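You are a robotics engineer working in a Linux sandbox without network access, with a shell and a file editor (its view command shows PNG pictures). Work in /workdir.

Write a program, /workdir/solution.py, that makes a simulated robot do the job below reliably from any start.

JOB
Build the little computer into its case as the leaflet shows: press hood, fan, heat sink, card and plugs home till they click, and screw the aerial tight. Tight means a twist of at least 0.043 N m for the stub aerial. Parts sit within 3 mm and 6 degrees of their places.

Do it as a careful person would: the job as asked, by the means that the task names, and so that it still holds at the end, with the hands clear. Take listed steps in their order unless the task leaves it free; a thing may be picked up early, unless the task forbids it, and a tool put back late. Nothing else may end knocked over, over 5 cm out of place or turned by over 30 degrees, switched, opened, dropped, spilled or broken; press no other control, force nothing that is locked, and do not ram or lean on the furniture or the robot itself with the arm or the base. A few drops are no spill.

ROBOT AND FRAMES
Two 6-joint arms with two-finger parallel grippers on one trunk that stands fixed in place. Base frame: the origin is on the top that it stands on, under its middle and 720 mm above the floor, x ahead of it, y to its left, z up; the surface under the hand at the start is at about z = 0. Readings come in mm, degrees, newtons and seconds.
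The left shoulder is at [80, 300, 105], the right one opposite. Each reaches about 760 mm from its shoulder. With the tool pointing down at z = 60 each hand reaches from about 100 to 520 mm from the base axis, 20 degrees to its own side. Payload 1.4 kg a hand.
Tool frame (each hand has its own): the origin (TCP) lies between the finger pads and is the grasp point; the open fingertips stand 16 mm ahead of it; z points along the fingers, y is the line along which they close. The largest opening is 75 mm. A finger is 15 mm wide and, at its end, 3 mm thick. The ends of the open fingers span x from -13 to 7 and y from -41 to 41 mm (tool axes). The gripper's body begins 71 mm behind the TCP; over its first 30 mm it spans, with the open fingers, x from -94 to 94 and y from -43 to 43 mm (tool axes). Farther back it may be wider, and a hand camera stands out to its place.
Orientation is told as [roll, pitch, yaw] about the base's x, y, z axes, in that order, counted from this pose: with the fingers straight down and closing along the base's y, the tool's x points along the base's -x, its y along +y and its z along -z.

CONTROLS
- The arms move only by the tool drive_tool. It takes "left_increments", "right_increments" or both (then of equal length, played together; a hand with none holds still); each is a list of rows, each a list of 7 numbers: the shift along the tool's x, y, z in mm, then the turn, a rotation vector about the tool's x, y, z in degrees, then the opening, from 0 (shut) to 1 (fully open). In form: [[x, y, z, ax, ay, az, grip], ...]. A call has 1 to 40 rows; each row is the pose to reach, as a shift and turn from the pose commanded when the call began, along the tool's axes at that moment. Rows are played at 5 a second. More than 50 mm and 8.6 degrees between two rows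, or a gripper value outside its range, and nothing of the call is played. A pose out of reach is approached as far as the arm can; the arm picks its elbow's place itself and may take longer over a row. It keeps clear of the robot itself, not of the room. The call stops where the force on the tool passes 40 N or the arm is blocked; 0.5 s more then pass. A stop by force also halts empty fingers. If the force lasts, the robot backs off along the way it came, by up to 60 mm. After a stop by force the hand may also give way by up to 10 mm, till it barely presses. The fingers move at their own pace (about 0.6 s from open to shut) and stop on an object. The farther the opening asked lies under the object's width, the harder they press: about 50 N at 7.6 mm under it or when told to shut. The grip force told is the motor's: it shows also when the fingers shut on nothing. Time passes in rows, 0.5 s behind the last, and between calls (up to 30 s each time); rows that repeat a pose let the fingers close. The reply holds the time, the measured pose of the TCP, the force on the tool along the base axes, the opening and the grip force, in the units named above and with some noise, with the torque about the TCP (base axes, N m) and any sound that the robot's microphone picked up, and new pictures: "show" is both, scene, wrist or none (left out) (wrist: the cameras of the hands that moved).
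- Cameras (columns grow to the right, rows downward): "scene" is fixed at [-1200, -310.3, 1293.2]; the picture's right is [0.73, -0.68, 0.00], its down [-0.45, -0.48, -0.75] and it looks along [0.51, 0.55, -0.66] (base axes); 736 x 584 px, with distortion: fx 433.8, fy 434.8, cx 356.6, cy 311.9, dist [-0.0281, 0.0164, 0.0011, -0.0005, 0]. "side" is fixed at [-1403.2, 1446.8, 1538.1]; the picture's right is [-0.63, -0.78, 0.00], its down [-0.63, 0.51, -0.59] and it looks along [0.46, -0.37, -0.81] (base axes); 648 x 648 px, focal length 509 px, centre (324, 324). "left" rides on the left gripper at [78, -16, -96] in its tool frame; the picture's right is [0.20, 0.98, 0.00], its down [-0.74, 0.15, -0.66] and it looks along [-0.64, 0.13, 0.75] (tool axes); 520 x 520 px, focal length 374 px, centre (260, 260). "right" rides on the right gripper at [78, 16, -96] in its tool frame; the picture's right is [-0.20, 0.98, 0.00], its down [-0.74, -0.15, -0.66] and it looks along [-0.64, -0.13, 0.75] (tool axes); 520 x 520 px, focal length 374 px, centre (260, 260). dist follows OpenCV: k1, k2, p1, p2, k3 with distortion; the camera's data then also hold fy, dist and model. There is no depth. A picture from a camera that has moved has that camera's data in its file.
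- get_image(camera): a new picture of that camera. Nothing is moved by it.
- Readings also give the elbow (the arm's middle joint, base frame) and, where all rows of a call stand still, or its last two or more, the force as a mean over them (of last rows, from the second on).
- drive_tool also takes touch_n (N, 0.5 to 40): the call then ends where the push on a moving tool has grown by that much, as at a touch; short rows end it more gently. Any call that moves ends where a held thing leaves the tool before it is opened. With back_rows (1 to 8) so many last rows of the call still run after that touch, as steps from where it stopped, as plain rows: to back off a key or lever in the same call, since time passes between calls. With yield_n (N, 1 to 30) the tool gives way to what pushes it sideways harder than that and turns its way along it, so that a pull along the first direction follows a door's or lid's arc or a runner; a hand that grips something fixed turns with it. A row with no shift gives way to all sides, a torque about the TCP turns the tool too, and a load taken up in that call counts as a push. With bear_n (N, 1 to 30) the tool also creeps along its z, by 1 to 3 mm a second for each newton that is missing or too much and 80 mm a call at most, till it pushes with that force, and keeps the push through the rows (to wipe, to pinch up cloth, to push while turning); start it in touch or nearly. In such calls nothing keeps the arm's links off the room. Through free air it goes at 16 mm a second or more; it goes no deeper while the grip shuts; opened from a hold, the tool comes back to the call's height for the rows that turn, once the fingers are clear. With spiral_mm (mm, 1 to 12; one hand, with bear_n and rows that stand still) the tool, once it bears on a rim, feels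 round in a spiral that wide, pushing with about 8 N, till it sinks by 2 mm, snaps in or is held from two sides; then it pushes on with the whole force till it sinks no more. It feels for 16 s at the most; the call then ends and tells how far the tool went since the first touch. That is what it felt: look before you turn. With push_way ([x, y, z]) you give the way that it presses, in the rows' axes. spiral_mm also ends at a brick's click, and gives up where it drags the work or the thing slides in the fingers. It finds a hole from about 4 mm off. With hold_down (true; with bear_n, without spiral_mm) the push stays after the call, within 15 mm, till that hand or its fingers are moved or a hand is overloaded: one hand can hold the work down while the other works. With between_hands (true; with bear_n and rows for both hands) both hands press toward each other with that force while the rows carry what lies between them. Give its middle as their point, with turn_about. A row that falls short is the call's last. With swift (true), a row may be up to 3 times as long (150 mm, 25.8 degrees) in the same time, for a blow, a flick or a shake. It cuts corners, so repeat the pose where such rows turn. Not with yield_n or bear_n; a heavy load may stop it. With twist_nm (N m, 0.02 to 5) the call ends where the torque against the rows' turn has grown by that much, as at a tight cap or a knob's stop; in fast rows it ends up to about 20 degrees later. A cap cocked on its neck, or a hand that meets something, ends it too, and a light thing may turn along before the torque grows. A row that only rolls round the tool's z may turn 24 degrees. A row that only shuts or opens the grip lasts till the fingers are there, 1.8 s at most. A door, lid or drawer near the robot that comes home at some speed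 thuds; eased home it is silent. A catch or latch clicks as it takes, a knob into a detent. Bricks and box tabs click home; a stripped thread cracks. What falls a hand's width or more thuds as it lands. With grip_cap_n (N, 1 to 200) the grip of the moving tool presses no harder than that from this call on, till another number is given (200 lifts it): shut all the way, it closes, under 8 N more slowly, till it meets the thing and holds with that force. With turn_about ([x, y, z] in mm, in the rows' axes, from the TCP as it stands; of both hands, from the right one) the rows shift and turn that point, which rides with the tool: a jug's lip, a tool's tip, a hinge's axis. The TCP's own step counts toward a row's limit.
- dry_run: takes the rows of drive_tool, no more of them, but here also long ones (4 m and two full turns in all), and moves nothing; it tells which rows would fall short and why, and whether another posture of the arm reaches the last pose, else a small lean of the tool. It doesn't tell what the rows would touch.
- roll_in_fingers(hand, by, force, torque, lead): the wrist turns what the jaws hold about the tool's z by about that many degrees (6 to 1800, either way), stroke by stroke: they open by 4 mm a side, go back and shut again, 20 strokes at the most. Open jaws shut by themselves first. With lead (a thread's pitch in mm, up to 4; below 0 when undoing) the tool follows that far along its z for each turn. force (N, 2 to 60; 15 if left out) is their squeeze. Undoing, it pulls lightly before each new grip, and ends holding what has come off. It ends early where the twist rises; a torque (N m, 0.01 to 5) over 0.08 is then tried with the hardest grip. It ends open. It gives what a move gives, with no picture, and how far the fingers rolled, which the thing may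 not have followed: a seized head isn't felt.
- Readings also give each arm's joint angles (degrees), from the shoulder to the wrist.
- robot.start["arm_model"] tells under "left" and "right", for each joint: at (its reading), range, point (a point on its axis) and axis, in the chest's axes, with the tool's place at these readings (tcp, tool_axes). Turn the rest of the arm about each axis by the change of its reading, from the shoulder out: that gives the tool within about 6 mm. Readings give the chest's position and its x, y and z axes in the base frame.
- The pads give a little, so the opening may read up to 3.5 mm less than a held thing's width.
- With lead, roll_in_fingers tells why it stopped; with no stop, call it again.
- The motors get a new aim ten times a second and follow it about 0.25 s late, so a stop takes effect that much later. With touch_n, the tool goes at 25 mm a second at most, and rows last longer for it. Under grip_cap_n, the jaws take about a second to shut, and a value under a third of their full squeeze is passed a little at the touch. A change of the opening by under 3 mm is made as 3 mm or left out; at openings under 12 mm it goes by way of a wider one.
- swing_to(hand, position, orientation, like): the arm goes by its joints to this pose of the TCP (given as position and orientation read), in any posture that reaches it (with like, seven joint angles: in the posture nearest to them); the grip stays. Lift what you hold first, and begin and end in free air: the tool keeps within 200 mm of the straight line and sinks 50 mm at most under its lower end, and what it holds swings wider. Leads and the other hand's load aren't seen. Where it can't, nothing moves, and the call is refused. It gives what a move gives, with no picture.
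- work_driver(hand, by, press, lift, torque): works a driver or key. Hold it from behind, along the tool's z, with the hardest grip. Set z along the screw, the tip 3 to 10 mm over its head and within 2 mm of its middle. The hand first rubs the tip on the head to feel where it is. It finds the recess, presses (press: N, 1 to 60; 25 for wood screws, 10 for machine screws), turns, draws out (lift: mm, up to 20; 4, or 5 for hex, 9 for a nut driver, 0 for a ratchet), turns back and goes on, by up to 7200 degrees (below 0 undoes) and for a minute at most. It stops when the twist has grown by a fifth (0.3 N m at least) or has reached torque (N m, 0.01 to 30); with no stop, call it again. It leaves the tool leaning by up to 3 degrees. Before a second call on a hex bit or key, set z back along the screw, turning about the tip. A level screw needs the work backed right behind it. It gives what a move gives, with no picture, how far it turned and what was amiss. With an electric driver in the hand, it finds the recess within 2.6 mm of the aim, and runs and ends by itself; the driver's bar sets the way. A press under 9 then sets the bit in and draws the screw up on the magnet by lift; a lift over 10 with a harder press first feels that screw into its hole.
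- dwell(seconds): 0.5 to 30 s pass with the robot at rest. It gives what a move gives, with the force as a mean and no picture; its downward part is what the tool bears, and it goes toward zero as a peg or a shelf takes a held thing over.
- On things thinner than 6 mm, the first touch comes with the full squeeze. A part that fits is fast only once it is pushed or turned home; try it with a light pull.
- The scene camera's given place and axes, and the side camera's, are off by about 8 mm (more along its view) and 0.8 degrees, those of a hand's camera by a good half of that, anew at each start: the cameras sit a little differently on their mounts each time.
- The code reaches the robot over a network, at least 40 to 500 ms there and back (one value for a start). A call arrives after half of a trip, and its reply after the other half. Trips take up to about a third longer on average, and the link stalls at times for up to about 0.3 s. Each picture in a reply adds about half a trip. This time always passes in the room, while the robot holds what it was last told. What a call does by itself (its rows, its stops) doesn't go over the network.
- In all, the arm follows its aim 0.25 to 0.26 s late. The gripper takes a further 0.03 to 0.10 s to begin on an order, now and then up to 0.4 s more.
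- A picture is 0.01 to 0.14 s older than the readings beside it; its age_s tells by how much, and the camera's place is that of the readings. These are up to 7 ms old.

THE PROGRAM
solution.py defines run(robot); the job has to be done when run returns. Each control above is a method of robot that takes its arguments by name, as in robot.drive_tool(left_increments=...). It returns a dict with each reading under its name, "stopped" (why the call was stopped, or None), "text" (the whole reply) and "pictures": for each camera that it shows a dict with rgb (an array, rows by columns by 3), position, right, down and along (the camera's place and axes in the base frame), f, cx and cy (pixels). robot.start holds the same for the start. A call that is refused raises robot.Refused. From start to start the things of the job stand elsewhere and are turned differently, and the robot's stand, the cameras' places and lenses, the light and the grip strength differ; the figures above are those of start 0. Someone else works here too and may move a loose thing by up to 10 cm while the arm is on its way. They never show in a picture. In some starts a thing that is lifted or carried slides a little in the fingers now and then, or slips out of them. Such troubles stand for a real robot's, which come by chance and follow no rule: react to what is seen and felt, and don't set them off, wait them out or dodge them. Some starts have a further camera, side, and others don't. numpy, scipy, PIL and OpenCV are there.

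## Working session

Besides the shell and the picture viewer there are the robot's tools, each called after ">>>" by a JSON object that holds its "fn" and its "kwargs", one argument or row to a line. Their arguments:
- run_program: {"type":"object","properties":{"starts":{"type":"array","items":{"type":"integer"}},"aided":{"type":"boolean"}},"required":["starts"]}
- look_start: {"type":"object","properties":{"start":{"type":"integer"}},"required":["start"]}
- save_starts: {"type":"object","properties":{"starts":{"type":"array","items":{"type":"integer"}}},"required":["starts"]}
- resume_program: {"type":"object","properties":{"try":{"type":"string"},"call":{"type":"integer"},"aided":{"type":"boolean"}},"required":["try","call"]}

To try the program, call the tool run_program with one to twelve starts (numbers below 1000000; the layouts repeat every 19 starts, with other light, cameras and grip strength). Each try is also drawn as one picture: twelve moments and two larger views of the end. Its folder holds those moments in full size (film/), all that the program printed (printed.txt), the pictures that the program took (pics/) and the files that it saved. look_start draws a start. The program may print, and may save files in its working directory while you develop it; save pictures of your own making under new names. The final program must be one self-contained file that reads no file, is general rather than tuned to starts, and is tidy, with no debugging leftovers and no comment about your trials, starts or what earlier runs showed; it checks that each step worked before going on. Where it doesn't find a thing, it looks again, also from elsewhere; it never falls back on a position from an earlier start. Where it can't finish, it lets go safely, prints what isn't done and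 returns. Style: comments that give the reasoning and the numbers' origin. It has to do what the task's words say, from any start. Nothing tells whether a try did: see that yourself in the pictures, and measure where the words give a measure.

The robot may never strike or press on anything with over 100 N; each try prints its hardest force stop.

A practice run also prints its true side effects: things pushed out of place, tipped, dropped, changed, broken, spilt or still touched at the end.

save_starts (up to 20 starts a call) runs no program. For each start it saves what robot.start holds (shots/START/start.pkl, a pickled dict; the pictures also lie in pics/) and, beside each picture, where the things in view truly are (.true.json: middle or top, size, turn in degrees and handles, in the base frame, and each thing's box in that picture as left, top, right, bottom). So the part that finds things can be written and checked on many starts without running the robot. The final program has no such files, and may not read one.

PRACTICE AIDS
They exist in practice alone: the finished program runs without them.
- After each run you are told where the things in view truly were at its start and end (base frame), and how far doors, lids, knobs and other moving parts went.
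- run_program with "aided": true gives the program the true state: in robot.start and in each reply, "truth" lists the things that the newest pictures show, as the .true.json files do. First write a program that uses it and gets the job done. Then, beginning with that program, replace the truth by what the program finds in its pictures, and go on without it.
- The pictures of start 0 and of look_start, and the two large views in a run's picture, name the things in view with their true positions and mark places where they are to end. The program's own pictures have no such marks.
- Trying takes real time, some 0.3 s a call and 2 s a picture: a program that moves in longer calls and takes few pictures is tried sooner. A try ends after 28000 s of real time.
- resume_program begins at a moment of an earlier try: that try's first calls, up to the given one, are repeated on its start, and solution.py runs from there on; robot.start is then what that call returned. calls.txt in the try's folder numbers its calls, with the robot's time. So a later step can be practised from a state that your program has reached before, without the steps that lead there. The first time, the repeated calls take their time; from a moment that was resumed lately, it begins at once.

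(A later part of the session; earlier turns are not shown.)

```bash
cd /workdir/runs/027_start203; grep -v '^   see\|^   sight' verbose.txt | sed -n '/PLAN receiver/,$p' | cut -c1-170 | head -150
```

```text
PLAN receiver right 18 10 board -7.4
  hover [  2.99  -1.59 -21.24   0.16  -1.32  -0.22] [ 0.39  0.16  0.08 -0.02 -0.24  0.06]
  hover [-1.77  0.34 -0.78 -0.3  -0.19  0.09] [-0.31 -0.03 -0.08 -0.17  0.01 -0.15]
  down [-0.22 -0.1   0.89  0.08  0.21 -0.15] [ 0.12  0.26 -0.16  0.03  0.09  0.19] [0.0, -0.6, 2.5]
  lifted 16.7 [ 0.54  0.17  0.96  0.1  -0.41 -0.12] [-0.1   0.39 -0.15  0.17  0.04 -0.04]
STATE 566 rece_picked t 565.5 cpu 65.2
  offset receiver [ 5.15  5.48 50.98  0.43 -2.2   0.53] [] [ 0.21 -0.36  0.72 -0.35 -0.27 -0.06] [-0.3, 1.0, 2.0] 572.8
  miss [0.49 6.11 0.91 1.51 2.71 0.44]
  offset receiver [-1.66 -2.69 29.14 -0.27 -0.04 -0.28] ['board'] [-0.16 -0.13 -0.13  0.17 -0.13 -0.1 ] [1.2, 1.4, 2.1] 575.3
  miss [-4.25 -2.32  0.4   0.24  2.21 -0.31]
  offset receiver [ 0.72 -0.4  29.56 -0.1  -0.22 -0.15] ['board'] [ 0.05 -0.02 -0.31  0.12  0.12  0.2 ] [1.2, 0.0, 2.4] 577.7
  miss [-1.91 -0.03  0.41  0.41  2.07 -0.18]
   WIDE receiver
  offset receiver [-0.52  2.05 11.31  2.02 -0.55 -0.57] ['board'] [0.01 0.35 0.25 0.14 0.16 0.13] [-0.2, -2.5, 0.4] 580.1
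  miss [-0.57  2.06  0.01  2.03 -0.51 -0.57]
  offset receiver [ 0.95 -0.08 15.44 -0.11 -0.66  0.16] [] [ 0.04 -0.1   0.31 -0.34 -0.09 -0.17] [1.6, 1.4, 2.5] 582.5
  miss [ 0.25  0.02  0.09  0.01 -0.11  0.16]
  offset receiver [ 0.27 -0.9   9.97 -0.88  0.06 -0.88] [] [ 0.04 -0.1   0.31 -0.34 -0.09 -0.17] [-0.4, -3.7, 2.7] 584.9
  DIPPED receiver [0. 0.] [ 0.3 -0.9 10.  -0.9  0.1 -0.9]
RETRY receiver
  offset receiver [-0.59 -0.82 16.4  -0.8   0.27 -0.89] [] [-0.06 -0.05  0.16 -0.1   0.05 -0.02] [-0.2, -5.3, -3.0] 586.8
  miss [-1.44 -0.71  0.11 -0.67  0.94 -0.9 ]
  offset receiver [ 1.7  -0.66 17.98 -0.42 -0.78 -0.06] [] [ 0.12 -0.09 -0.35  0.12  0.2   0.17] [0.6, 0.3, 2.4] 589.2
  miss [ 0.62 -0.51  0.15 -0.23  0.08 -0.07]
  offset receiver [ 0.85  0.76 14.69 -0.13 -0.58 -0.01] ['board'] [ 0.09 -0.08  0.23 -0.17  0.11  0.11] [0.2, -2.1, 1.6] 591.7
  miss [ 0.27  0.84  0.08 -0.04 -0.13 -0.02]
  offset receiver [ 1.21  0.05 16.09 -0.07 -0.69 -0.1 ] ['board'] [ 0.   -0.01 -0.18  0.09 -0.01  0.11] [2.0, -0.6, 2.3] 594.1
  miss [ 0.41  0.16  0.11  0.06 -0.06 -0.1 ]
  offset receiver [ 0.04 -0.18  8.19 -0.57  0.29 -0.38] ['board'] [ 0.   -0.01 -0.18  0.09 -0.01  0.11] [-1.1, -5.2, 1.1] 596.4
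  DIPPED receiver [0. 0.] [ 0.  -0.2  8.2 -0.6  0.3 -0.4]
RETRY receiver
  offset receiver [-0.74 -0.11 18.71 -0.56  0.49 -0.41] ['board'] [-0.04  0.05 -0.48  0.47  0.06  0.  ] [-0.7, -5.2, -2.8] 598.3
  miss [-1.95  1.02  0.16 -0.36  1.45 -0.41]
  offset receiver [-0.19 -2.35 14.08  0.06 -0.24 -0.2 ] ['board'] [-0.18  0.4  -0.38  0.32 -0.07 -0.02] [0.6, -0.8, 1.7] 600.8
  miss [-0.7  -1.3   0.06  0.14  0.14 -0.21]
  offset receiver [ 0.28 -1.13 16.46 -0.29 -0.34  0.02] [] [ 0.15  0.12 -0.29  0.37  0.16  0.12] [1.0, 0.1, 1.2] 603.5
  miss [-0.6  -0.03  0.12 -0.14  0.34  0.01]
  offset receiver [-0.32 -0.37  8.04 -0.11  0.33 -0.11] ['board'] [ 0.15  0.12 -0.29  0.37  0.16  0.12] [-0.4, -3.9, 1.9] 605.8
  DIPPED receiver [1. 0.] [-0.3 -0.4  8.  -0.1  0.3 -0.1]
RETRY receiver
  offset receiver [ 0.04 -0.44 19.54 -0.16  0.23 -0.14] ['board'] [-0.02 -0.04 -0.51  0.29  0.07  0.06] [-0.1, -3.8, -1.1] 607.8
  miss [-1.23 -1.24  0.19  0.07  1.28 -0.15]
  offset receiver [ 1.2   0.5  17.36 -0.3  -0.88  0.08] [] [ 0.06 -0.41  0.37 -0.4   0.04 -0.15] [1.1, 0.1, 2.1] 610.2
  miss [ 0.25 -0.34  0.14 -0.13 -0.1   0.07]
  offset receiver [-0.01  0.52  7.28 -0.72  0.26  0.11] ['board'] [ 0.06 -0.41  0.37 -0.4   0.04 -0.15] [0.9, -1.5, 1.8] 612.7
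  DIPPED receiver [-1.  0.] [-0.   0.5  7.3 -0.7  0.3  0.1]
  press 20 [-0.6, -1.0, 21.1] [ 0.3  0.2  0.5  0.4 -0.5 -0. ]
  press 27 [-0.1, 1.5, 27.5] [ 0.1  1.   0.3  0.6 -0.7 -0.2]
   [621 drive_tool t=620.6] stopped in row 6 (right hand): the arm was blocked; the commanded pose is now the measured one ['stopped in row 6 (right hand): the arm was bl
  press 34 [-0.1, 1.2, 6.2] [ 0.2  0.3 -0.4  0.6 -0.1 -0.1]
  relaxed [0.7, 1.6, 3.4]
  offset receiver [-0.06  0.6   6.89 -0.89  0.12  0.17] ['board'] [ 0.06 -0.41  0.37 -0.4   0.04 -0.15] [0.7, 1.6, 3.4] 621.8
RETRY receiver
  offset receiver [-5.77  3.16  8.03 -0.37  1.36  0.2 ] ['board'] [-0.01  0.01  1.85 -0.73 -0.22  0.04] [-1.4, -6.0, -2.9] 623.7
  miss [-4.37  3.12 -0.06 -0.45  0.98  0.2 ]
  offset receiver [-2.57  0.68 10.07  0.96  0.27 -0.13] ['board'] [-0.21  0.75 -0.39  0.6  -0.9  -0.21] [1.9, 0.9, 1.4] 626.1
  miss [-1.52  0.68 -0.02  0.93  0.16 -0.13]
  offset receiver [-0.46  0.54 15.14 -0.13 -0.31  0.01] ['board'] [ 0.12  0.23 -0.3   0.32  0.13  0.11] [0.4, 0.2, 1.4] 628.4
  miss [-0.22  0.67  0.09 -0.02  0.2   0.01]
  offset receiver [ 0.16  0.09 15.51  0.02 -0.81 -0.1 ] ['board'] [-0.03 -0.14  0.2  -0.24 -0.18  0.08] [1.4, 0.8, 2.5] 630.9
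  miss [ 0.35  0.23  0.1   0.14 -0.25 -0.11]
  offset receiver [-0.63  0.07  6.67  0.02  0.13 -0.18] ['board'] [-0.03 -0.14  0.2  -0.24 -0.18  0.08] [0.0, -1.6, 2.1] 633.2
  DIPPED receiver [0.  0.9] [-0.6  0.1  6.7  0.   0.1 -0.2]
  press 20 [-0.7, -3.0, 20.5] [ 0.2  0.3  0.2  0.4 -0.6 -0. ]
  press 27 [0.9, 0.9, 27.2] [ 0.2  1.   0.4  0.5 -0.8 -0.1]
   [644 drive_tool t=641.2] stopped in row 6 (right hand): the arm was blocked; the commanded pose is now the measured one ['stopped in row 6 (right hand): the arm was bl
  press 34 [-0.8, 0.4, 5.3] [ 0.1  0.2 -0.2  0.3 -0.  -0. ]
  relaxed [0.3, 0.6, 4.2]
  offset receiver [-0.62  0.16  6.35 -0.69 -0.1  -0.11] ['board'] [-0.03 -0.14  0.2  -0.24 -0.18  0.08] [0.3, 0.6, 4.2] 642.3
RETRY receiver
  offset receiver [-6.29  3.72 12.34  0.12  1.14 -0.06] ['board'] [-0.01  0.05  0.75  0.4  -0.5  -0.05] [-1.5, -7.4, -2.3] 644.3
  miss [-7.41  3.71  0.03  0.15  1.31 -0.06]
  offset receiver [ 0.24  1.73  8.94  0.82 -0.06 -0.08] ['board'] [-0.13  0.48  0.39 -0.21 -0.76 -0.08] [-0.2, -1.6, 1.6] 646.9
  miss [-0.32  1.64 -0.04  0.77 -0.32 -0.08]
  offset receiver [ 0.97  1.03 14.31 -0.11 -0.22  0.14] ['board'] [ 0.18  0.16 -0.04  0.19  0.1   0.01] [0.1, 0.4, 1.7] 649.3
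  miss [-0.46  1.07  0.07 -0.02  0.19  0.13]
  offset receiver [ 0.77  0.78 13.26  0.13 -0.38 -0.18] ['board'] [-0.01  0.1   0.25 -0.09 -0.17  0.23] [0.8, -2.0, 1.7] 651.8
  miss [-0.49  0.8   0.05  0.2  -0.1  -0.18]
  offset receiver [ 1.79 -0.54 14.42 -0.12 -0.4  -0.01] ['board'] [-0.01  0.3  -0.26  0.1   0.06 -0.04] [1.0, -0.2, 2.5] 654.2
  miss [ 0.35 -0.5   0.08 -0.02  0.02 -0.01]
  offset receiver [-0.54 -0.89  5.94 -0.69  0.54 -0.13] ['board'] [-0.01  0.3  -0.26  0.1   0.06 -0.04] [0.4, -2.0, 1.6] 656.6
  DIPPED receiver [ 0.  -0.9] [-0.5 -0.9  5.9 -0.7  0.5 -0.1]
  press 20 [-0.3, -0.8, 21.8] [-0.1  0.3  0.5  0.3 -0.5 -0.1]
  press 27 [0.0, -1.2, 26.8] [-0.1  1.   0.4  0.5 -0.7 -0.1]
   [670 drive_tool t=664.3] stopped in row 6 (right hand): the arm was blocked; the commanded pose is now the measured one ['stopped in row 6 (right hand): the arm was bl
  press 34 [-0.5, 1.4, 6.8] [-0.1  0.2 -0.1  0.5 -0.1 -0.1]
  relaxed [0.8, 0.4, 4.1]
  offset receiver [-0.52 -0.96  5.7  -1.04 -0.14 -0.01] ['board'] [-0.01  0.3  -0.26  0.1   0.06 -0.04] [0.8, 0.4, 4.1] 665.4
RETRY receiver
  offset receiver [-5.47  0.46  9.77 -0.82  0.95 -0.01] ['board'] [ 0.04  0.03  1.51 -0.59  0.05  0.06] [-1.3, -5.6, -2.7] 667.4
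  miss [-5.36  2.29 -0.03 -0.85  0.8  -0.01]
  offset receiver [-0.25  1.05 12.35  1.19 -0.06 -0.13] ['board'] [-0.11  0.65 -0.77  0.82 -1.12 -0.05] [1.5, 0.3, 2.2] 669.8
  miss [-0.55  2.96  0.03  1.23  0.11 -0.13]
  offset receiver [-0.24 -2.4  11.72 -0.12 -0.31  0.17] ['board'] [-0.07  0.02  0.82 -0.62  0.11 -0.22] [2.1, 0.6, 2.5] 672.1
  miss [-0.44 -0.52  0.01 -0.1  -0.22  0.17]
  offset receiver [ 1.08 -2.36 16.57 -0.18 -0.61  0.01] ['board'] [-0.    0.03 -0.27  0.16  0.06 -0.02] [-0.6, 0.6, 2.2] 674.6
  miss [ 0.14 -0.36  0.13 -0.02  0.08  0.  ]
  offset receiver [-0.87 -1.45  5.62  0.02  0.54  0.07] ['board'] [-0.    0.03 -0.27  0.16  0.06 -0.02] [0.6, -1.0, 2.1] 676.9
  DIPPED receiver [1.9 0. ] [-0.9 -1.4  5.6  0.   0.5  0.1]
  press 20 [0.7, -0.7, 21.6] [ 0.1  0.3  0.5  0.3 -0.7 -0.1]
  press 27 [0.1, -0.7, 26.2] [ 0.1  1.   0.6  0.4 -0.8 -0.1]
   [693 drive_tool t=684.5] stopped in row 6 (right hand): the arm was blocked; the commanded pose is now the measured one ['stopped in row 6 (right hand): the arm was bl
  press 34 [0.2, 2.1, 5.4] [ 0.   0.2 -0.2  0.4 -0.2  0. ]
  relaxed [-0.5, 0.1, 3.5]
  offset receiver [-0.93 -1.43  5.23 -0.5  -0.05  0.22] ['board'] [-0.    0.03 -0.27  0.16  0.06 -0.02] [-0.5, 0.1, 3.5] 685.6
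RETRY receiver
  offset receiver [-5.74  1.63 11.2   0.21  1.06  0.24] ['board'] [-0.04  0.14  0.87 -0.   -0.45 -0.03] [-1.3, -5.8, -0.9] 687.5
  miss [-5.67 -0.23  0.01  0.22  1.09  0.24]
  offset receiver [-1.59  4.6   9.04  0.52  0.22  0.04] ['board'] [ 0.13  0.44  0.53 -0.06 -0.43  0.05] [0.4, -2.0, 1.4] 689.9
  miss [-1.18  2.68 -0.04  0.47 -0.02  0.05]
  offset receiver [ 1.42  1.24 14.1   0.12 -0.58 -0.  ] ['board'] [-0.13  0.29 -0.27 -0.03 -0.24 -0.13] [1.6, -0.4, 1.8] 692.3
  miss [ 1.01 -0.56  0.08  0.21 -0.2  -0.01]
  offset receiver [ 0.62  2.96 14.92 -0.18 -0.54 -0.01] ['board'] [ 0.19 -0.    0.16 -0.08  0.09  0.21] [0.9, 0.2, 1.6] 694.8
  miss [ 0.08  1.18  0.1  -0.07 -0.05 -0.01]
  offset receiver [ 1.45  1.87 17.17 -0.22 -0.86  0.22] ['board'] [ 0.05 -0.27  0.09 -0.15  0.04 -0.2 ] [0.9, -0.7, 2.3] 697.2
  miss [ 0.59  0.14  0.15 -0.05 -0.1   0.21]
  offset receiver [-0.31  2.3   5.17 -0.31  0.51  0.08] ['board'] [ 0.05 -0.27  0.09 -0.15  0.04 -0.2 ] [0.6, 0.8, 2.4] 699.8
  DIPPED receiver [-1.9  0. ] [-0.3  2.3  5.2 -0.3  0.5  0.1]
  press 20 [-0.9, -2.6, 21.6] [ 0.1  0.4  0.1  0.4 -0.5 -0.1]
  press 27 [-0.5, -1.6, 26.3] [ 0.1  1.1  0.4  0.5 -0.7 -0.3]
   [719 drive_tool t=707.6] stopped in row 6 (right hand): the arm was blocked; the commanded pose is now the measured one ['stopped in row 6 (right hand): the arm was bl
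  press 34 [0.5, 1.7, 6.9] [ 0.2  0.4 -0.5  0.7 -0.1 -0.2]
  relaxed [0.2, 0.7, 3.7]
  offset receiver [-0.4   2.38  4.88 -0.34  0.24  0.44] ['board'] [ 0.05 -0.27  0.09 -0.15  0.04 -0.2 ] [0.2, 0.7, 3.7] 708.8
RETRY receiver
  offset receiver [-5.38  5.24 11.23  0.3   1.26  0.47] ['board'] [-0.04  0.05  1.07 -0.11 -0.34 -0.05] [-2.4, -7.0, -1.9] 710.7
  miss [-4.48  6.28  0.    0.31  1.29  0.47]
  offset receiver [-2.07 -0.43  9.65  0.6   0.39 -0.28] ['board'] [-0.07  1.03 -0.64  0.66 -0.53  0.1 ] [1.0, 0.9, 2.6] 713.2
  miss [-0.9   0.57 -0.03  0.56  0.23 -0.28]
  offset receiver [-0.03 -0.29 13.71  0.06 -0.66  0.19] ['board'] [ 0.06 -0.16  0.62 -0.54 -0.17 -0.15] [0.8, 1.1, 1.9] 715.5
  miss [ 0.49  0.82  0.06  0.14 -0.32  0.19]
  offset receiver [-0.29 -0.52 15.52  0.06 -0.53  0.07] ['board'] [-0.   -0.   -0.1   0.12 -0.17 -0.06] [1.3, -0.1, 1.5] 717.8
  miss [-0.05  0.63  0.1   0.19  0.02  0.06]
  offset receiver [-1.94 -0.54  6.3   0.37  0.35 -0.32] ['board'] [-0.   -0.   -0.1   0.12 -0.17 -0.06] [0.8, 0.6, 2.3] 720.0
  DIPPED receiver [1. 1.] [-1.9 -0.5  6.3  0.4  0.3 -0.3]
  press 20 [0.6, 1.8, 22.4] [ 0.1  0.3  0.5  0.4 -0.6 -0. ]
  press 27 [1.0, 3.0, 28.4] [ 0.   0.9  0.6  0.4 -0.8 -0.1]
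   [742 drive_tool t=727.7] stopped in row 6 (right hand): the arm was blocked; the commanded pose is now the measured one ['stopped in row 6 (right hand): the arm was bl
  press 34 [-0.8, 1.1, 6.3] [-0.   0.2 -0.   0.4 -0.2  0.1]
  relaxed [0.2, -0.2, 3.5]
  offset receiver [-1.93 -0.84  5.13 -0.3  -0.61 -0.09] ['board'] [-0.   -0.   -0.1   0.12 -0.17 -0.06] [0.2, -0.2, 3.5] 728.9
RETRY receiver
  offset receiver [-6.62  1.15 14.22  0.05  0.41 -0.07] ['board'] [ 0.06 -0.    0.53  0.36 -0.05  0.04] [-2.5, -7.0, -2.1] 730.9
  miss [-8.08  0.21  0.08  0.14  0.82 -0.08]
  offset receiver [ 0.85  3.14  8.06  0.97 -0.24  0.19] ['board'] [-0.14  0.28  0.89 -0.71 -0.98 -0.36] [0.1, 0.1, 2.5] 733.1
  miss [ 0.39  2.02 -0.06  0.89 -0.6   0.19]
  offset receiver [ 0.71  1.65 14.28  0.09 -0.13 -0.16] ['board'] [ 0.06  0.45 -0.51  0.55 -0.07  0.18] [0.7, -0.6, 2.2] 735.5
  miss [-0.76  0.7   0.08  0.18  0.28 -0.16]
  offset receiver [ 1.1   0.54 12.93 -0.2  -0.2  -0.04] ['board'] [0.03 0.35 0.01 0.03 0.17 0.08] [1.2, 1.4, 1.7] 737.9
  miss [-0.16 -0.44  0.05 -0.14  0.04 -0.04]
```

```bash
cd /workdir/runs/027_start203; grep -v '^   sight' verbose.txt | sed -n '/PLAN receiver/,$p' | cut -c1-170 | head -60; cat /workdir/dev/ovs.py; grep -n 'Trouble\|PLAN\|STATE' verbose.txt | tail -12
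```

```text
PLAN receiver right 18 10 board -7.4
   see 558 holder 0.67 px 1244 innov [-1.89 -0.16 -1.32  0.18  0.18  0.34] own [-0.04 -0.06 -0.07  0.04 -0.01  0.03] 0.23s 
   see 558 receiver 0.71 px 233 innov [ 0.02 -0.1  -0.12 -0.57  0.4   0.07] own [ 0.03 -0.08 -0.02 -0.47  0.34  0.07] 0.06s 
  hover [  2.99  -1.59 -21.24   0.16  -1.32  -0.22] [ 0.39  0.16  0.08 -0.02 -0.24  0.06]
   see 561 holder 0.64 px 1333 innov [ 0.37  0.09 -0.63  0.11 -0.18  0.1 ] own [ 0.02 -0.01 -0.01  0.01 -0.01  0.  ] 0.23s 
   see 561 receiver 0.68 px 263 innov [ 0.04  0.07 -0.04  0.05  0.05 -0.02] own [ 0.02  0.02  0.    0.02  0.03 -0.02] 0.06s 
  hover [-1.77  0.34 -0.78 -0.3  -0.19  0.09] [-0.31 -0.03 -0.08 -0.17  0.01 -0.15]
   see 563 holder 0.67 px 1397 innov [-0.59 -0.42  0.25 -0.09 -0.1   0.05] own [-0.03  0.01  0.01 -0.   -0.01  0.  ] 0.21s 
   see 563 receiver 0.63 px 312 innov [ 0.06 -0.14  0.71  0.37 -0.27 -0.03] own [ 0.06  0.06  0.07  0.17 -0.13 -0.04] 0.06s 
  down [-0.22 -0.1   0.89  0.08  0.21 -0.15] [ 0.12  0.26 -0.16  0.03  0.09  0.19] [0.0, -0.6, 2.5]
   see 564 receiver 0.60 px 275 innov [ 0.89  0.12 -0.45 -0.11 -0.61  0.05] own [ 0.79 -0.06 -0.04 -0.11 -0.46  0.04] 0.12s 
   see 566 receiver 0.60 px 288 innov [-0.36  0.01  0.    0.04  0.31  0.25] own [0. 0. 0. 0. 0. 0.] 0.10s 
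  lifted 16.7 [ 0.54  0.17  0.96  0.1  -0.41 -0.12] [-0.1   0.39 -0.15  0.17  0.04 -0.04]
STATE 566 rece_picked t 565.5 cpu 65.2
   see 569 base 0.68 px 722 innov [ 4.16 -1.97  0.62  0.6  -0.61 -0.15] own [ 0.31 -0.35  0.02  0.03 -0.02 -0.01] 0.26s 
   see 569 board 0.71 px 512 innov [-0.03 -1.5  -0.82  0.05 -0.02 -0.16] own [ 0.01 -0.05  0.05 -0.    0.   -0.  ] 0.03s 
   see 569 hood 0.76 px 1571 innov [ 0.15  0.77  0.48 -1.23 -0.81 -0.03] own [-0.03  0.04 -0.09 -0.07 -0.04 -0.  ] 0.05s 
   see 569 receiver 0.66 px 281 innov [-0.37  0.46 -1.15  0.13  1.34  0.17] own [0. 0. 0. 0. 0. 0.] 0.07s 
  offset receiver [ 5.15  5.48 50.98  0.43 -2.2   0.53] [] [ 0.21 -0.36  0.72 -0.35 -0.27 -0.06] [-0.3, 1.0, 2.0] 572.8
  miss [0.49 6.11 0.91 1.51 2.71 0.44]
   see 572 base 0.68 px 662 innov [-1.07 -2.59  0.7  -0.4   0.03  0.18] own [-0.07 -0.11  0.   -0.03  0.   -0.01] 0.19s 
   see 572 board 0.40 px 464 innov [ 0.14 -0.15 -0.08 -0.1   0.   -0.12] own [0. 0. 0. 0. 0. 0.] 0.03s FAIL
   see 572 hood 0.70 px 1561 innov [ 0.27  0.16 -0.25 -0.23 -0.47  0.08] own [ 0.01  0.01 -0.02 -0.02 -0.02  0.  ] 0.04s 
   see 572 receiver 0.66 px 221 innov [-0.19  0.16 -0.52  0.08  0.16 -0.27] own [0. 0. 0. 0. 0. 0.] 0.06s 
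  offset receiver [-1.66 -2.69 29.14 -0.27 -0.04 -0.28] ['board'] [-0.16 -0.13 -0.13  0.17 -0.13 -0.1 ] [1.2, 1.4, 2.1] 575.3
  miss [-4.25 -2.32  0.4   0.24  2.21 -0.31]
   see 575 base 0.69 px 607 innov [ 0.03 -0.28  0.22  0.46  0.42 -0.05] own [ 0.06 -0.04 -0.    0.01  0.01  0.  ] 0.19s 
   see 575 board 0.34 px 96 innov [ 0.18 -0.02  0.04  0.01 -0.01  0.01] own [0. 0. 0. 0. 0. 0.] 0.03s FAIL
   see 575 hood 0.70 px 1598 innov [ 0.28  0.22  0.16 -0.17 -0.49  0.03] own [ 0.01  0.01 -0.01 -0.01 -0.02  0.  ] 0.04s 
   see 575 receiver 0.67 px 220 innov [-0.38  0.09 -0.49  0.04  0.4  -0.06] own [0. 0. 0. 0. 0. 0.] 0.06s 
  offset receiver [ 0.72 -0.4  29.56 -0.1  -0.22 -0.15] ['board'] [ 0.05 -0.02 -0.31  0.12  0.12  0.2 ] [1.2, 0.0, 2.4] 577.7
  miss [-1.91 -0.03  0.41  0.41  2.07 -0.18]
   see 578 base 0.73 px 658 innov [ 0.44 -0.41  0.2   0.33  0.22 -0.06] own [ 0.06 -0.07  0.01  0.   -0.   -0.  ] 0.19s 
   see 578 board 0.39 px 480 innov [ 0.24 -0.17 -0.27 -0.12  0.01 -0.15] own [0. 0. 0. 0. 0. 0.] 0.03s FAIL
   see 578 hood 0.66 px 1805 innov [ 0.21  0.22 -0.1  -0.25 -0.23  0.03] own [ 0.    0.01 -0.02 -0.01 -0.01  0.  ] 0.04s 
   WIDE receiver
   see 578 receiver 0.58 px 144 innov [ 1.35  3.4  -1.92  2.77 -0.76 -0.58] own [ 1.    2.22 -0.33  2.1  -0.73 -0.49] 0.06s 
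  offset receiver [-0.52  2.05 11.31  2.02 -0.55 -0.57] ['board'] [0.01 0.35 0.25 0.14 0.16 0.13] [-0.2, -2.5, 0.4] 580.1
  miss [-0.57  2.06  0.01  2.03 -0.51 -0.57]
   see 581 base 0.68 px 630 innov [-0.1   0.04  0.02  0.34  0.19  0.07] own [ 0.02 -0.01  0.    0.    0.    0.01] 0.19s 
   see 581 board 0.71 px 227 innov [-0.03 -2.61 -0.38  0.09 -0.05 -0.07] own [ 0.01 -0.06  0.06 -0.    0.    0.  ] 0.03s 
   see 581 hood 0.67 px 1852 innov [ 0.21  1.07  0.7  -0.35 -0.25  0.04] own [-0.01  0.04 -0.06 -0.01 -0.01  0.  ] 0.04s 
   see 581 receiver 0.61 px 185 innov [ 0.33  1.03 -2.49  0.15  0.05 -0.97] own [0. 0. 0. 0. 0. 0.] 0.06s 
  offset receiver [ 0.95 -0.08 15.44 -0.11 -0.66  0.16] [] [ 0.04 -0.1   0.31 -0.34 -0.09 -0.17] [1.6, 1.4, 2.5] 582.5
  miss [ 0.25  0.02  0.09  0.01 -0.11  0.16]
   see 583 base 0.66 px 662 innov [0.05 0.43 0.4  0.34 0.11 0.  ] own [0.08 0.03 0.   0.01 0.   0.02] 0.18s 
   see 583 board 0.79 px 223 innov [ 0.12 -2.45 -0.28  0.11 -0.02 -0.  ] own [ 0.01 -0.05  0.05 -0.    0.    0.  ] 0.03s 
   see 583 hood 0.65 px 1868 innov [ 0.2   1.03  0.84 -0.39 -0.16  0.03] own [-0.01  0.03 -0.05 -0.01 -0.01  0.  ] 0.04s 
   see 583 receiver 0.60 px 158 innov [ 0.22  0.75 -2.23  0.08  0.18 -1.16] own [ 0.06 -0.05 -0.8  -0.29  0.06 -0.8 ] 0.08s 
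  offset receiver [ 0.27 -0.9   9.97 -0.88  0.06 -0.88] [] [ 0.04 -0.1   0.31 -0.34 -0.09 -0.17] [-0.4, -3.7, 2.7] 584.9
  DIPPED receiver [0. 0.] [ 0.3 -0.9 10.  -0.9  0.1 -0.9]
RETRY receiver
   see 585 base 0.63 px 664 innov [ 0.64  1.1   1.6   0.56  0.26 -0.02] own [ 0.14 -0.06  0.    0.01  0.    0.02] 0.21s 
   see 585 board 0.78 px 256 innov [ 0.06 -2.1  -0.36  0.04 -0.06 -0.04] own [ 0.01 -0.04  0.04 -0.    0.    0.  ] 0.03s 
   see 585 hood 0.67 px 1823 innov [ 0.35  1.06  1.64 -0.45 -0.21  0.02] own [-0.01  0.02 -0.03 -0.01 -0.01  0.  ] 0.04s 
   see 585 receiver 0.61 px 184 innov [ 0.14  0.83 -1.88  0.04  0.18 -0.5 ] own [0. 0. 0. 0. 0. 0.] 0.06s 
  offset receiver [-0.59 -0.82 16.4  -0.8   0.27 -0.89] [] [-0.06 -0.05  0.16 -0.1   0.05 -0.02] [-0.2, -5.3, -3.0] 586.8
  miss [-1.44 -0.71  0.11 -0.67  0.94 -0.9 ]
   see 588 base 0.66 px 617 innov [-0.28  0.03  0.5   0.32  0.32  0.02] own [ 0.04 -0.05  0.    0.01  0.    0.01] 0.19s 
   see 588 board 0.71 px 263 innov [ 0.17 -2.34 -0.35 -0.02  0.02  0.  ] own [ 0.01 -0.05  0.06 -0.    0.01  0.  ] 0.03s 
import sys,cv2,numpy as np
run=sys.argv[1]; ims=[cv2.imread(f'/workdir/runs/{run}/ov/{int(n):03d}.jpg') for n in sys.argv[2:]]
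ims=[np.pad(i,((0,max(760-i.shape[0],0)),(0,max(760-i.shape[1],0)),(0,0)))[:760,:760] for i in ims]
while len(ims)%2: ims.append(ims[0]*0)
cv2.imwrite('/tmp/a.png',np.vstack([np.hstack(ims[i:i+2]) for i in range(0,len(ims),2)]))
366:PLAN aerial left 10.8 0 board -1.6
382:STATE 449 aeri_picked t 378.7 cpu 55.3
418:STATE 465 aeri_done t 399.7 cpu 57.4
478:PLAN receiver right 18 10 board -7.4
491:STATE 566 rece_picked t 565.5 cpu 65.2
927:Trouble with the receiver: the receiver does not go in.
970:PLAN receiver right 18 10 board -8.0
983:STATE 853 rece_picked t 829.8 cpu 94.1
1021:STATE 873 rece_done t 849.6 cpu 96.3
1023:PLAN stick left 18 20 board -8.1
1040:STATE 896 stic_picked t 871.9 cpu 98.8
1078:STATE 916 stic_done t 891.2 cpu 100.8
```

```bash
cd /workdir; python dev/ovs.py 027_start203 572 575 578 583
```

```text
(no output)
```

View /tmp/a.png

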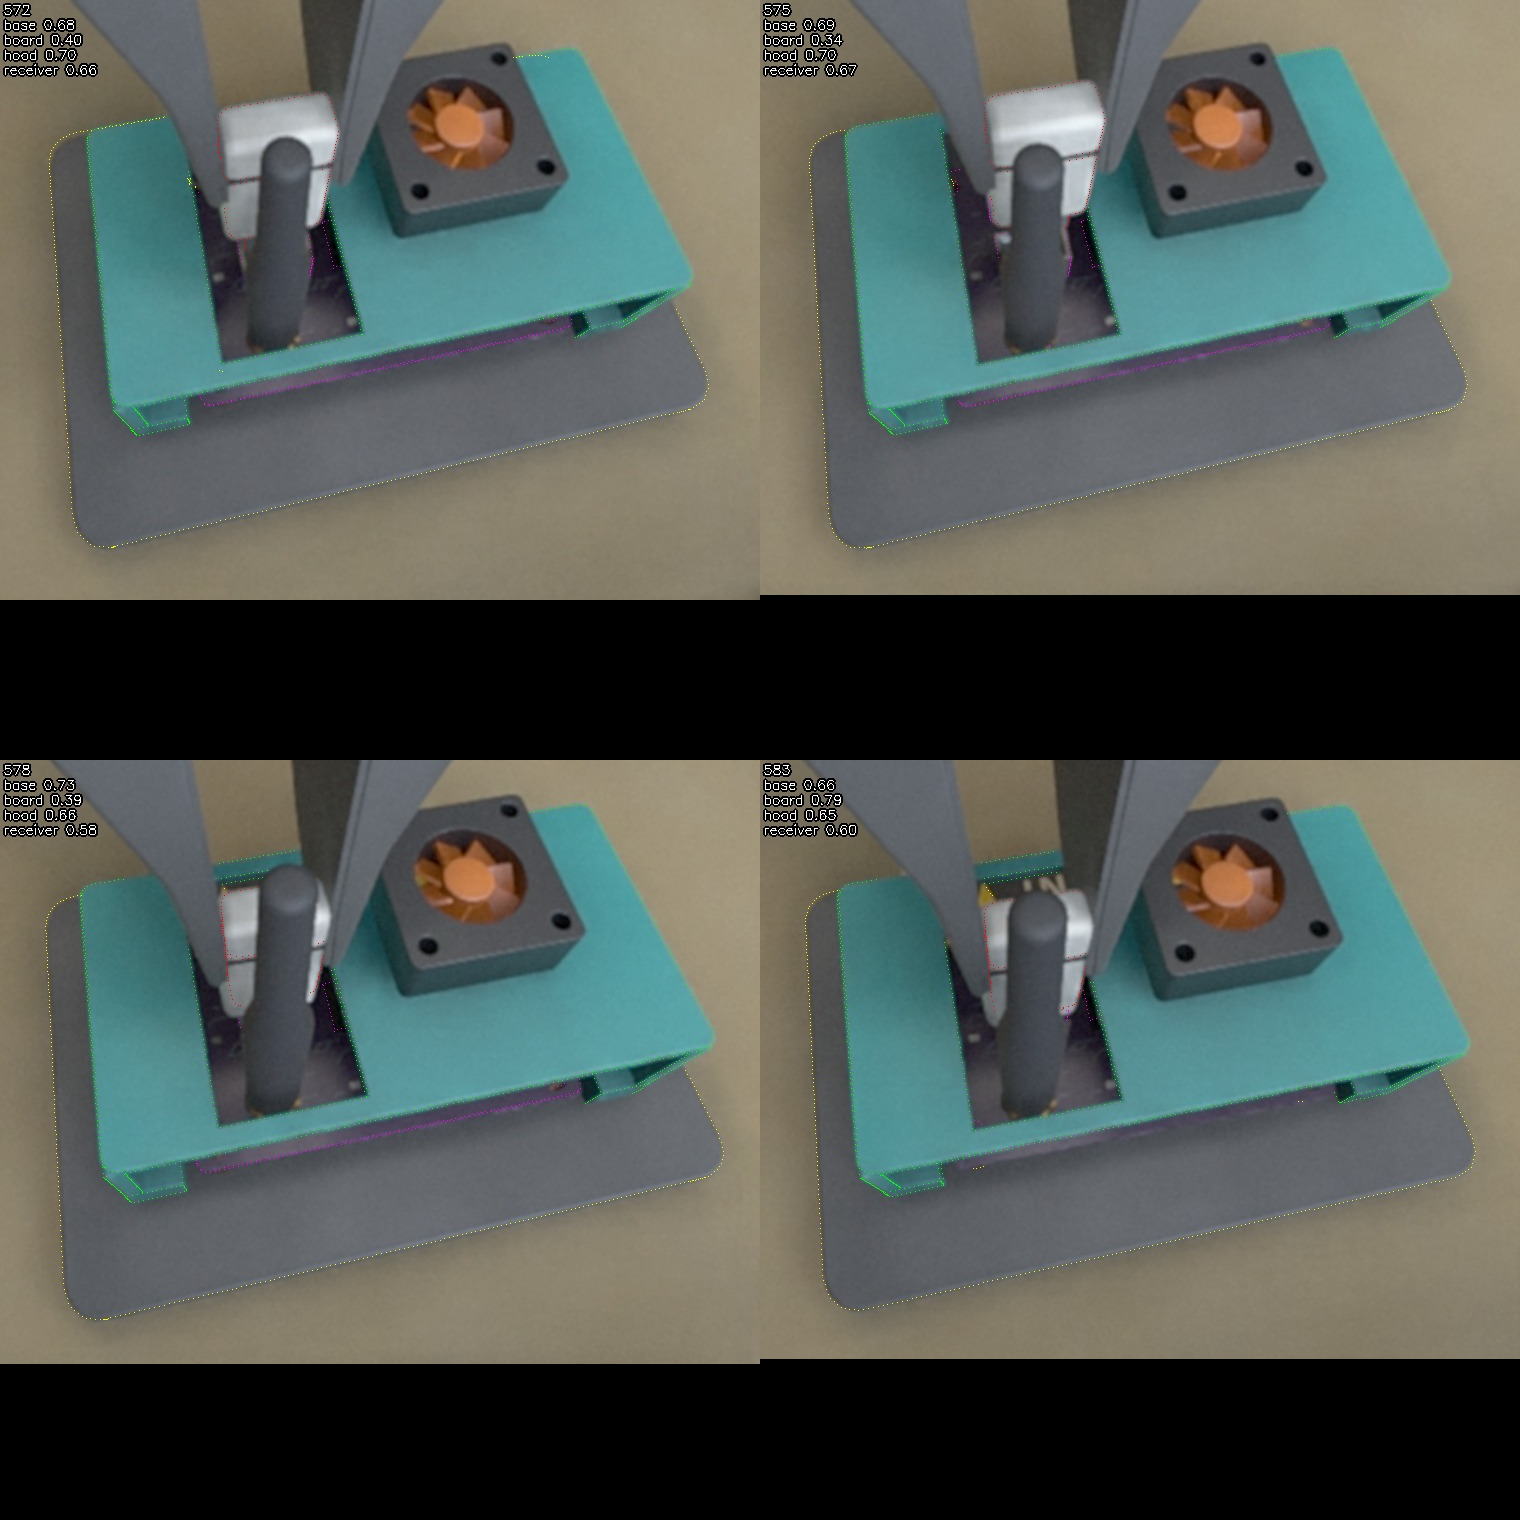

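```bash
cd /workdir/runs/027_start201; grep -v '^   sight' verbose.txt | sed -n '/PLAN receiver/,/Trouble/p' | grep -v 'see [0-9]* \(base\|hood\|board\)' | cut -c1-150 | head -70
```

```text
PLAN receiver right 8.5 10 board -15.9
   see 435 holder 0.65 px 895 innov [ 0.14 -0.74 -1.83 -0.37 -0.1   0.1 ] own [ 0.09 -0.06 -0.06 -0.03 -0.    0.02] 0.22s 
   see 435 receiver 0.65 px 227 innov [ 0.37 -0.24  0.53 -0.87 -0.15  0.44] own [ 0.1  -0.09  0.02 -0.62  0.02  0.37] 0.07s 
  hover [  0.53   2.5  -21.82   0.18  -1.45   1.46] [ 0.1   0.24 -0.29 -0.05 -0.02  0.17]
   see 438 holder 0.64 px 935 innov [-0.23  0.02 -0.63 -0.24  0.08  0.05] own [ 0.04  0.02 -0.01 -0.02  0.01  0.01] 0.22s 
   see 438 receiver 0.64 px 253 innov [ 0.41 -0.18  0.73 -0.1  -0.31  0.28] own [ 0.05 -0.03  0.04 -0.01 -0.1   0.17] 0.07s 
  hover [-0.77  0.18 -0.63  0.2   0.07  0.19] [ 0.22  0.28 -0.33  0.17  0.19  0.23]
   see 440 holder 0.62 px 997 innov [-0.25  0.38 -0.53 -0.29  0.06 -0.21] own [ 0.03  0.08 -0.   -0.03 -0.   -0.  ] 0.24s 
   see 440 receiver 0.68 px 291 innov [ 0.03  0.06  0.08 -0.35 -0.07  0.16] own [ 0.01  0.02  0.01 -0.12 -0.04  0.09] 0.08s 
  down [ 1.3   0.48  0.57  0.14 -0.15  0.49] [-0.19 -0.38  0.41 -0.2  -0.15  0.1 ] [-1.0, -0.1, 2.2]
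   see 441 receiver 0.68 px 169 innov [-0.13 -0.59  0.    0.43  0.01  1.03] own [-0.12 -0.65  0.01  0.27  0.04  0.91] 0.11s 
   see 443 receiver 0.68 px 180 innov [ 0.03  0.18  0.03  0.32 -0.04  0.29] own [0. 0. 0. 0. 0. 0.] 0.09s 
  lifted 7.4 [-1.32  0.07  0.36  0.05 -0.11  1.16] [-0.16 -0.74  0.51 -0.1   0.07 -0.17]
STATE 443 rece_picked t 494.3 cpu 56.6
   see 446 receiver 0.74 px 180 innov [-0.19 -0.12 -0.22 -0.06  0.06 -0.03] own [0. 0. 0. 0. 0. 0.] 0.06s 
  offset receiver [-8.31  2.98 51.13  3.2   5.11  1.17] [] [-0.25 -0.27  0.2   0.36 -0.48  0.19] [0.5, 0.4, 1.2] 498.5
  miss [-2.63  0.63  0.56 -0.37 -0.6   1.01]
   see 449 receiver 0.70 px 180 innov [-0.03 -0.11 -0.03 -0.04  0.02  0.5 ] own [0. 0. 0. 0. 0. 0.] 0.06s 
  offset receiver [-4.07  4.18 28.95  0.62  1.2  -0.17] [] [-0.05 -0.22 -0.33 -0.01 -0.1  -0.13] [1.1, -0.5, 2.3] 500.9
  miss [-1.    2.77  0.16 -0.99 -1.38 -0.25]
   see 452 receiver 0.75 px 180 innov [-0.03 -0.19 -0.1  -0.19  0.01  0.39] own [0. 0. 0. 0. 0. 0.] 0.08s 
  offset receiver [-2.39  2.04 27.07  0.41  0.66  0.25] [] [ 0.03 -0.23  0.37 -0.03  0.07 -0.23] [-1.4, -1.5, 0.6] 503.1
  miss [ 0.42  0.75  0.12 -1.04 -1.67  0.18]
   see 455 receiver 0.75 px 180 innov [-0.01 -0.21 -0.1  -0.14  0.    0.79] own [0. 0. 0. 0. 0. 0.] 0.06s 
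  offset receiver [-1.96  1.71 25.03  0.19  0.29 -0.04] [] [-0.06  0.24  0.22  0.1   0.04  0.05] [-1.2, -2.4, -0.1] 505.3
  miss [ 0.54  0.56  0.1  -1.08 -1.75 -0.1 ]
   see 458 receiver 0.72 px 180 innov [ 0.03 -0.2  -0.05 -0.19 -0.03  0.53] own [0. 0. 0. 0. 0. 0.] 0.08s 
  offset receiver [-3.25  1.12 28.43  0.48  0.85  0.01] [] [ 0.09 -0.36  0.19 -0.04 -0.06  0.1 ] [1.1, 0.6, 2.6] 507.5
  miss [-0.22 -0.25  0.14 -1.08 -1.68 -0.06]
   see 461 receiver 0.72 px 180 innov [ 0.01 -0.22 -0.08 -0.21 -0.02  0.55] own [0. 0. 0. 0. 0. 0.] 0.07s 
  offset receiver [-3.4   2.37 25.07  0.26  0.39  0.06] [] [-0.02  0.46 -0.21  0.09  0.06 -0.07] [-0.6, -1.6, 1.7] 509.7
  miss [-0.9   1.23  0.1  -1.01 -1.64  0.  ]
   see 464 receiver 0.73 px 180 innov [ 0.02 -0.27 -0.04 -0.26 -0.01  0.5 ] own [0. 0. 0. 0. 0. 0.] 0.06s 
  offset receiver [-3.92  2.69 28.66  0.48  1.01  0.01] [] [-0.09 -0.17 -0.19 -0.01 -0.12 -0.09] [0.8, -1.0, 1.7] 511.9
  miss [-0.87  1.3   0.14 -1.11 -1.54 -0.07]
   see 467 receiver 0.74 px 180 innov [ 0.02 -0.25 -0.07 -0.25 -0.02  0.53] own [0. 0. 0. 0. 0. 0.] 0.07s 
  offset receiver [-2.69  2.21 27.56  0.44  0.57  0.31] [] [ 0.03 -0.07 -0.02  0.04  0.11 -0.25] [0.5, 0.3, 2.1] 514.1
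  miss [ 0.21  0.89  0.13 -1.06 -1.83  0.24]
   see 470 receiver 0.73 px 180 innov [-0.01 -0.24 -0.05 -0.24  0.    0.57] own [0. 0. 0. 0. 0. 0.] 0.06s 
  offset receiver [-2.9   1.79 27.85  0.44  0.69 -0.1 ] [] [-0.01 -0.12 -0.01  0.01  0.01  0.1 ] [-0.5, 0.6, 1.5] 516.3
  miss [ 0.03  0.45  0.13 -1.07 -1.76 -0.17]
   see 473 receiver 0.74 px 180 innov [ 0.03 -0.32 -0.01 -0.28  0.    0.86] own [0. 0. 0. 0. 0. 0.] 0.06s 
  offset receiver [-2.29  1.18 25.57  0.21  0.33  0.01] [] [ 0.02  0.19  0.17 -0.05  0.04  0.07] [-0.9, -2.6, 0.2] 518.5
  miss [ 0.3  -0.    0.11 -1.1  -1.79 -0.05]
   see 476 receiver 0.72 px 180 innov [ 0.   -0.27 -0.05 -0.28 -0.01  0.55] own [0. 0. 0. 0. 0. 0.] 0.06s 
  offset receiver [-2.46  2.35 27.    0.2   0.71 -0.09] [] [-0.22 -0.02  0.03 -0.03 -0.18 -0.15] [-0.4, -1.2, 0.8] 520.6
  miss [ 0.34  1.06  0.13 -1.24 -1.61 -0.17]
   see 479 receiver 0.74 px 180 innov [ 0.03 -0.28 -0.02 -0.27 -0.01  0.58] own [0. 0. 0. 0. 0. 0.] 0.06s 
  offset receiver [-2.7   1.61 27.77  0.47  0.65 -0.02] [] [ 0.02 -0.21  0.12 -0.04  0.04  0.09] [1.4, -0.7, 1.6] 522.8
  miss [ 0.23  0.27  0.15 -1.03 -1.79 -0.09]
   see 482 receiver 0.73 px 180 innov [ 0.06 -0.27 -0.02 -0.24 -0.04  0.6 ] own [0. 0. 0. 0. 0. 0.] 0.07s 
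  offset receiver [-3.85  2.03 28.22  0.59  0.78  0.09] [] [ 0.09 -0.11 -0.12  0.03  0.09  0.02] [0.3, -1.1, 2.1] 525.0
  miss [-0.86  0.67  0.15 -0.96 -1.71  0.02]
   see 485 receiver 0.73 px 180 innov [ 0.08 -0.26 -0.02 -0.25 -0.08  0.58] own [0. 0. 0. 0. 0. 0.] 0.06s 
  offset receiver [-4.03  1.65 27.85  0.37  0.8   0.19] [] [ 0.05 -0.02 -0.19  0.05 -0.07 -0.09] [0.2, 0.2, 2.8] 527.2
  miss [-1.09  0.32  0.14 -1.14 -1.64  0.12]
Trouble with the receiver: the receiver does not come to hang over its place.
PLAN receiver left 18 35 board -16.2
   see 541 holder 0.65 px 1193 innov [-0.71  4.71 -1.99 -0.61  0.71  0.39] own [ 0.95  0.03  0.02 -0.12  0.12  0.06] 0.25s 
   see 541 receiver 0.70 px 317 innov [-0.19  0.52  0.06  2.5   0.19 -1.26] own [-0.16  0.29  0.14  2.17  0.15 -1.17] 0.05s 
  hover [ -4.02   8.1  -20.22  -0.52   3.46   0.23] [ 0.31 -0.47  1.15 -0.2  -0.42 -0.04]
   see 544 holder 0.62 px 1427 innov [ 0.48 -0.48 -1.29 -0.41  0.22 -0.18] own [ 0.19 -0.09 -0.   -0.03  0.02 -0.02] 0.23s 
   see 544 receiver 0.68 px 360 innov [ 0.21  0.62 -0.31  0.55  0.05  0.12] own [ 0.12  0.24 -0.1   0.31  0.02  0.06] 0.05s 
  hover [-4.24  1.45 -1.01  0.14  0.07 -0.32] [-0.27 -0.31  0.   -0.1  -0.09 -0.17]
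   see 547 holder 0.64 px 1395 innov [ 0.2   0.41  0.36 -0.16  0.12 -0.02] own [ 0.1  -0.06  0.01 -0.01  0.01  0.01] 0.23s 
   see 547 receiver 0.67 px 356 innov [ 0.1   0.15  0.11  0.63 -0.06 -0.17] own [ 0.04  0.05  0.08  0.32 -0.03 -0.13] 0.06s 
  hover [ 0.35 -0.59  1.07 -0.45  0.55  0.1 ] [-0.01  0.61 -0.91  0.71 -0.03  0.06]
   see 549 holder 0.69 px 1413 innov [-0.48  0.73  0.51 -0.06  0.16  0.17] own [ 0.04 -0.02  0.01 -0.01  0.01  0.03] 0.25s 
   see 549 receiver 0.74 px 368 innov [-0.06  0.87 -0.29  0.56 -0.01 -0.01] own [ 0.    0.11  0.01  0.26  0.   -0.03] 0.07s 
  down [-1.6  -0.1   0.02 -0.32  0.29 -0.21] [ 0.03  0.32 -0.88  0.68  0.21  0.14] [-0.2, -6.0, 1.8]
```

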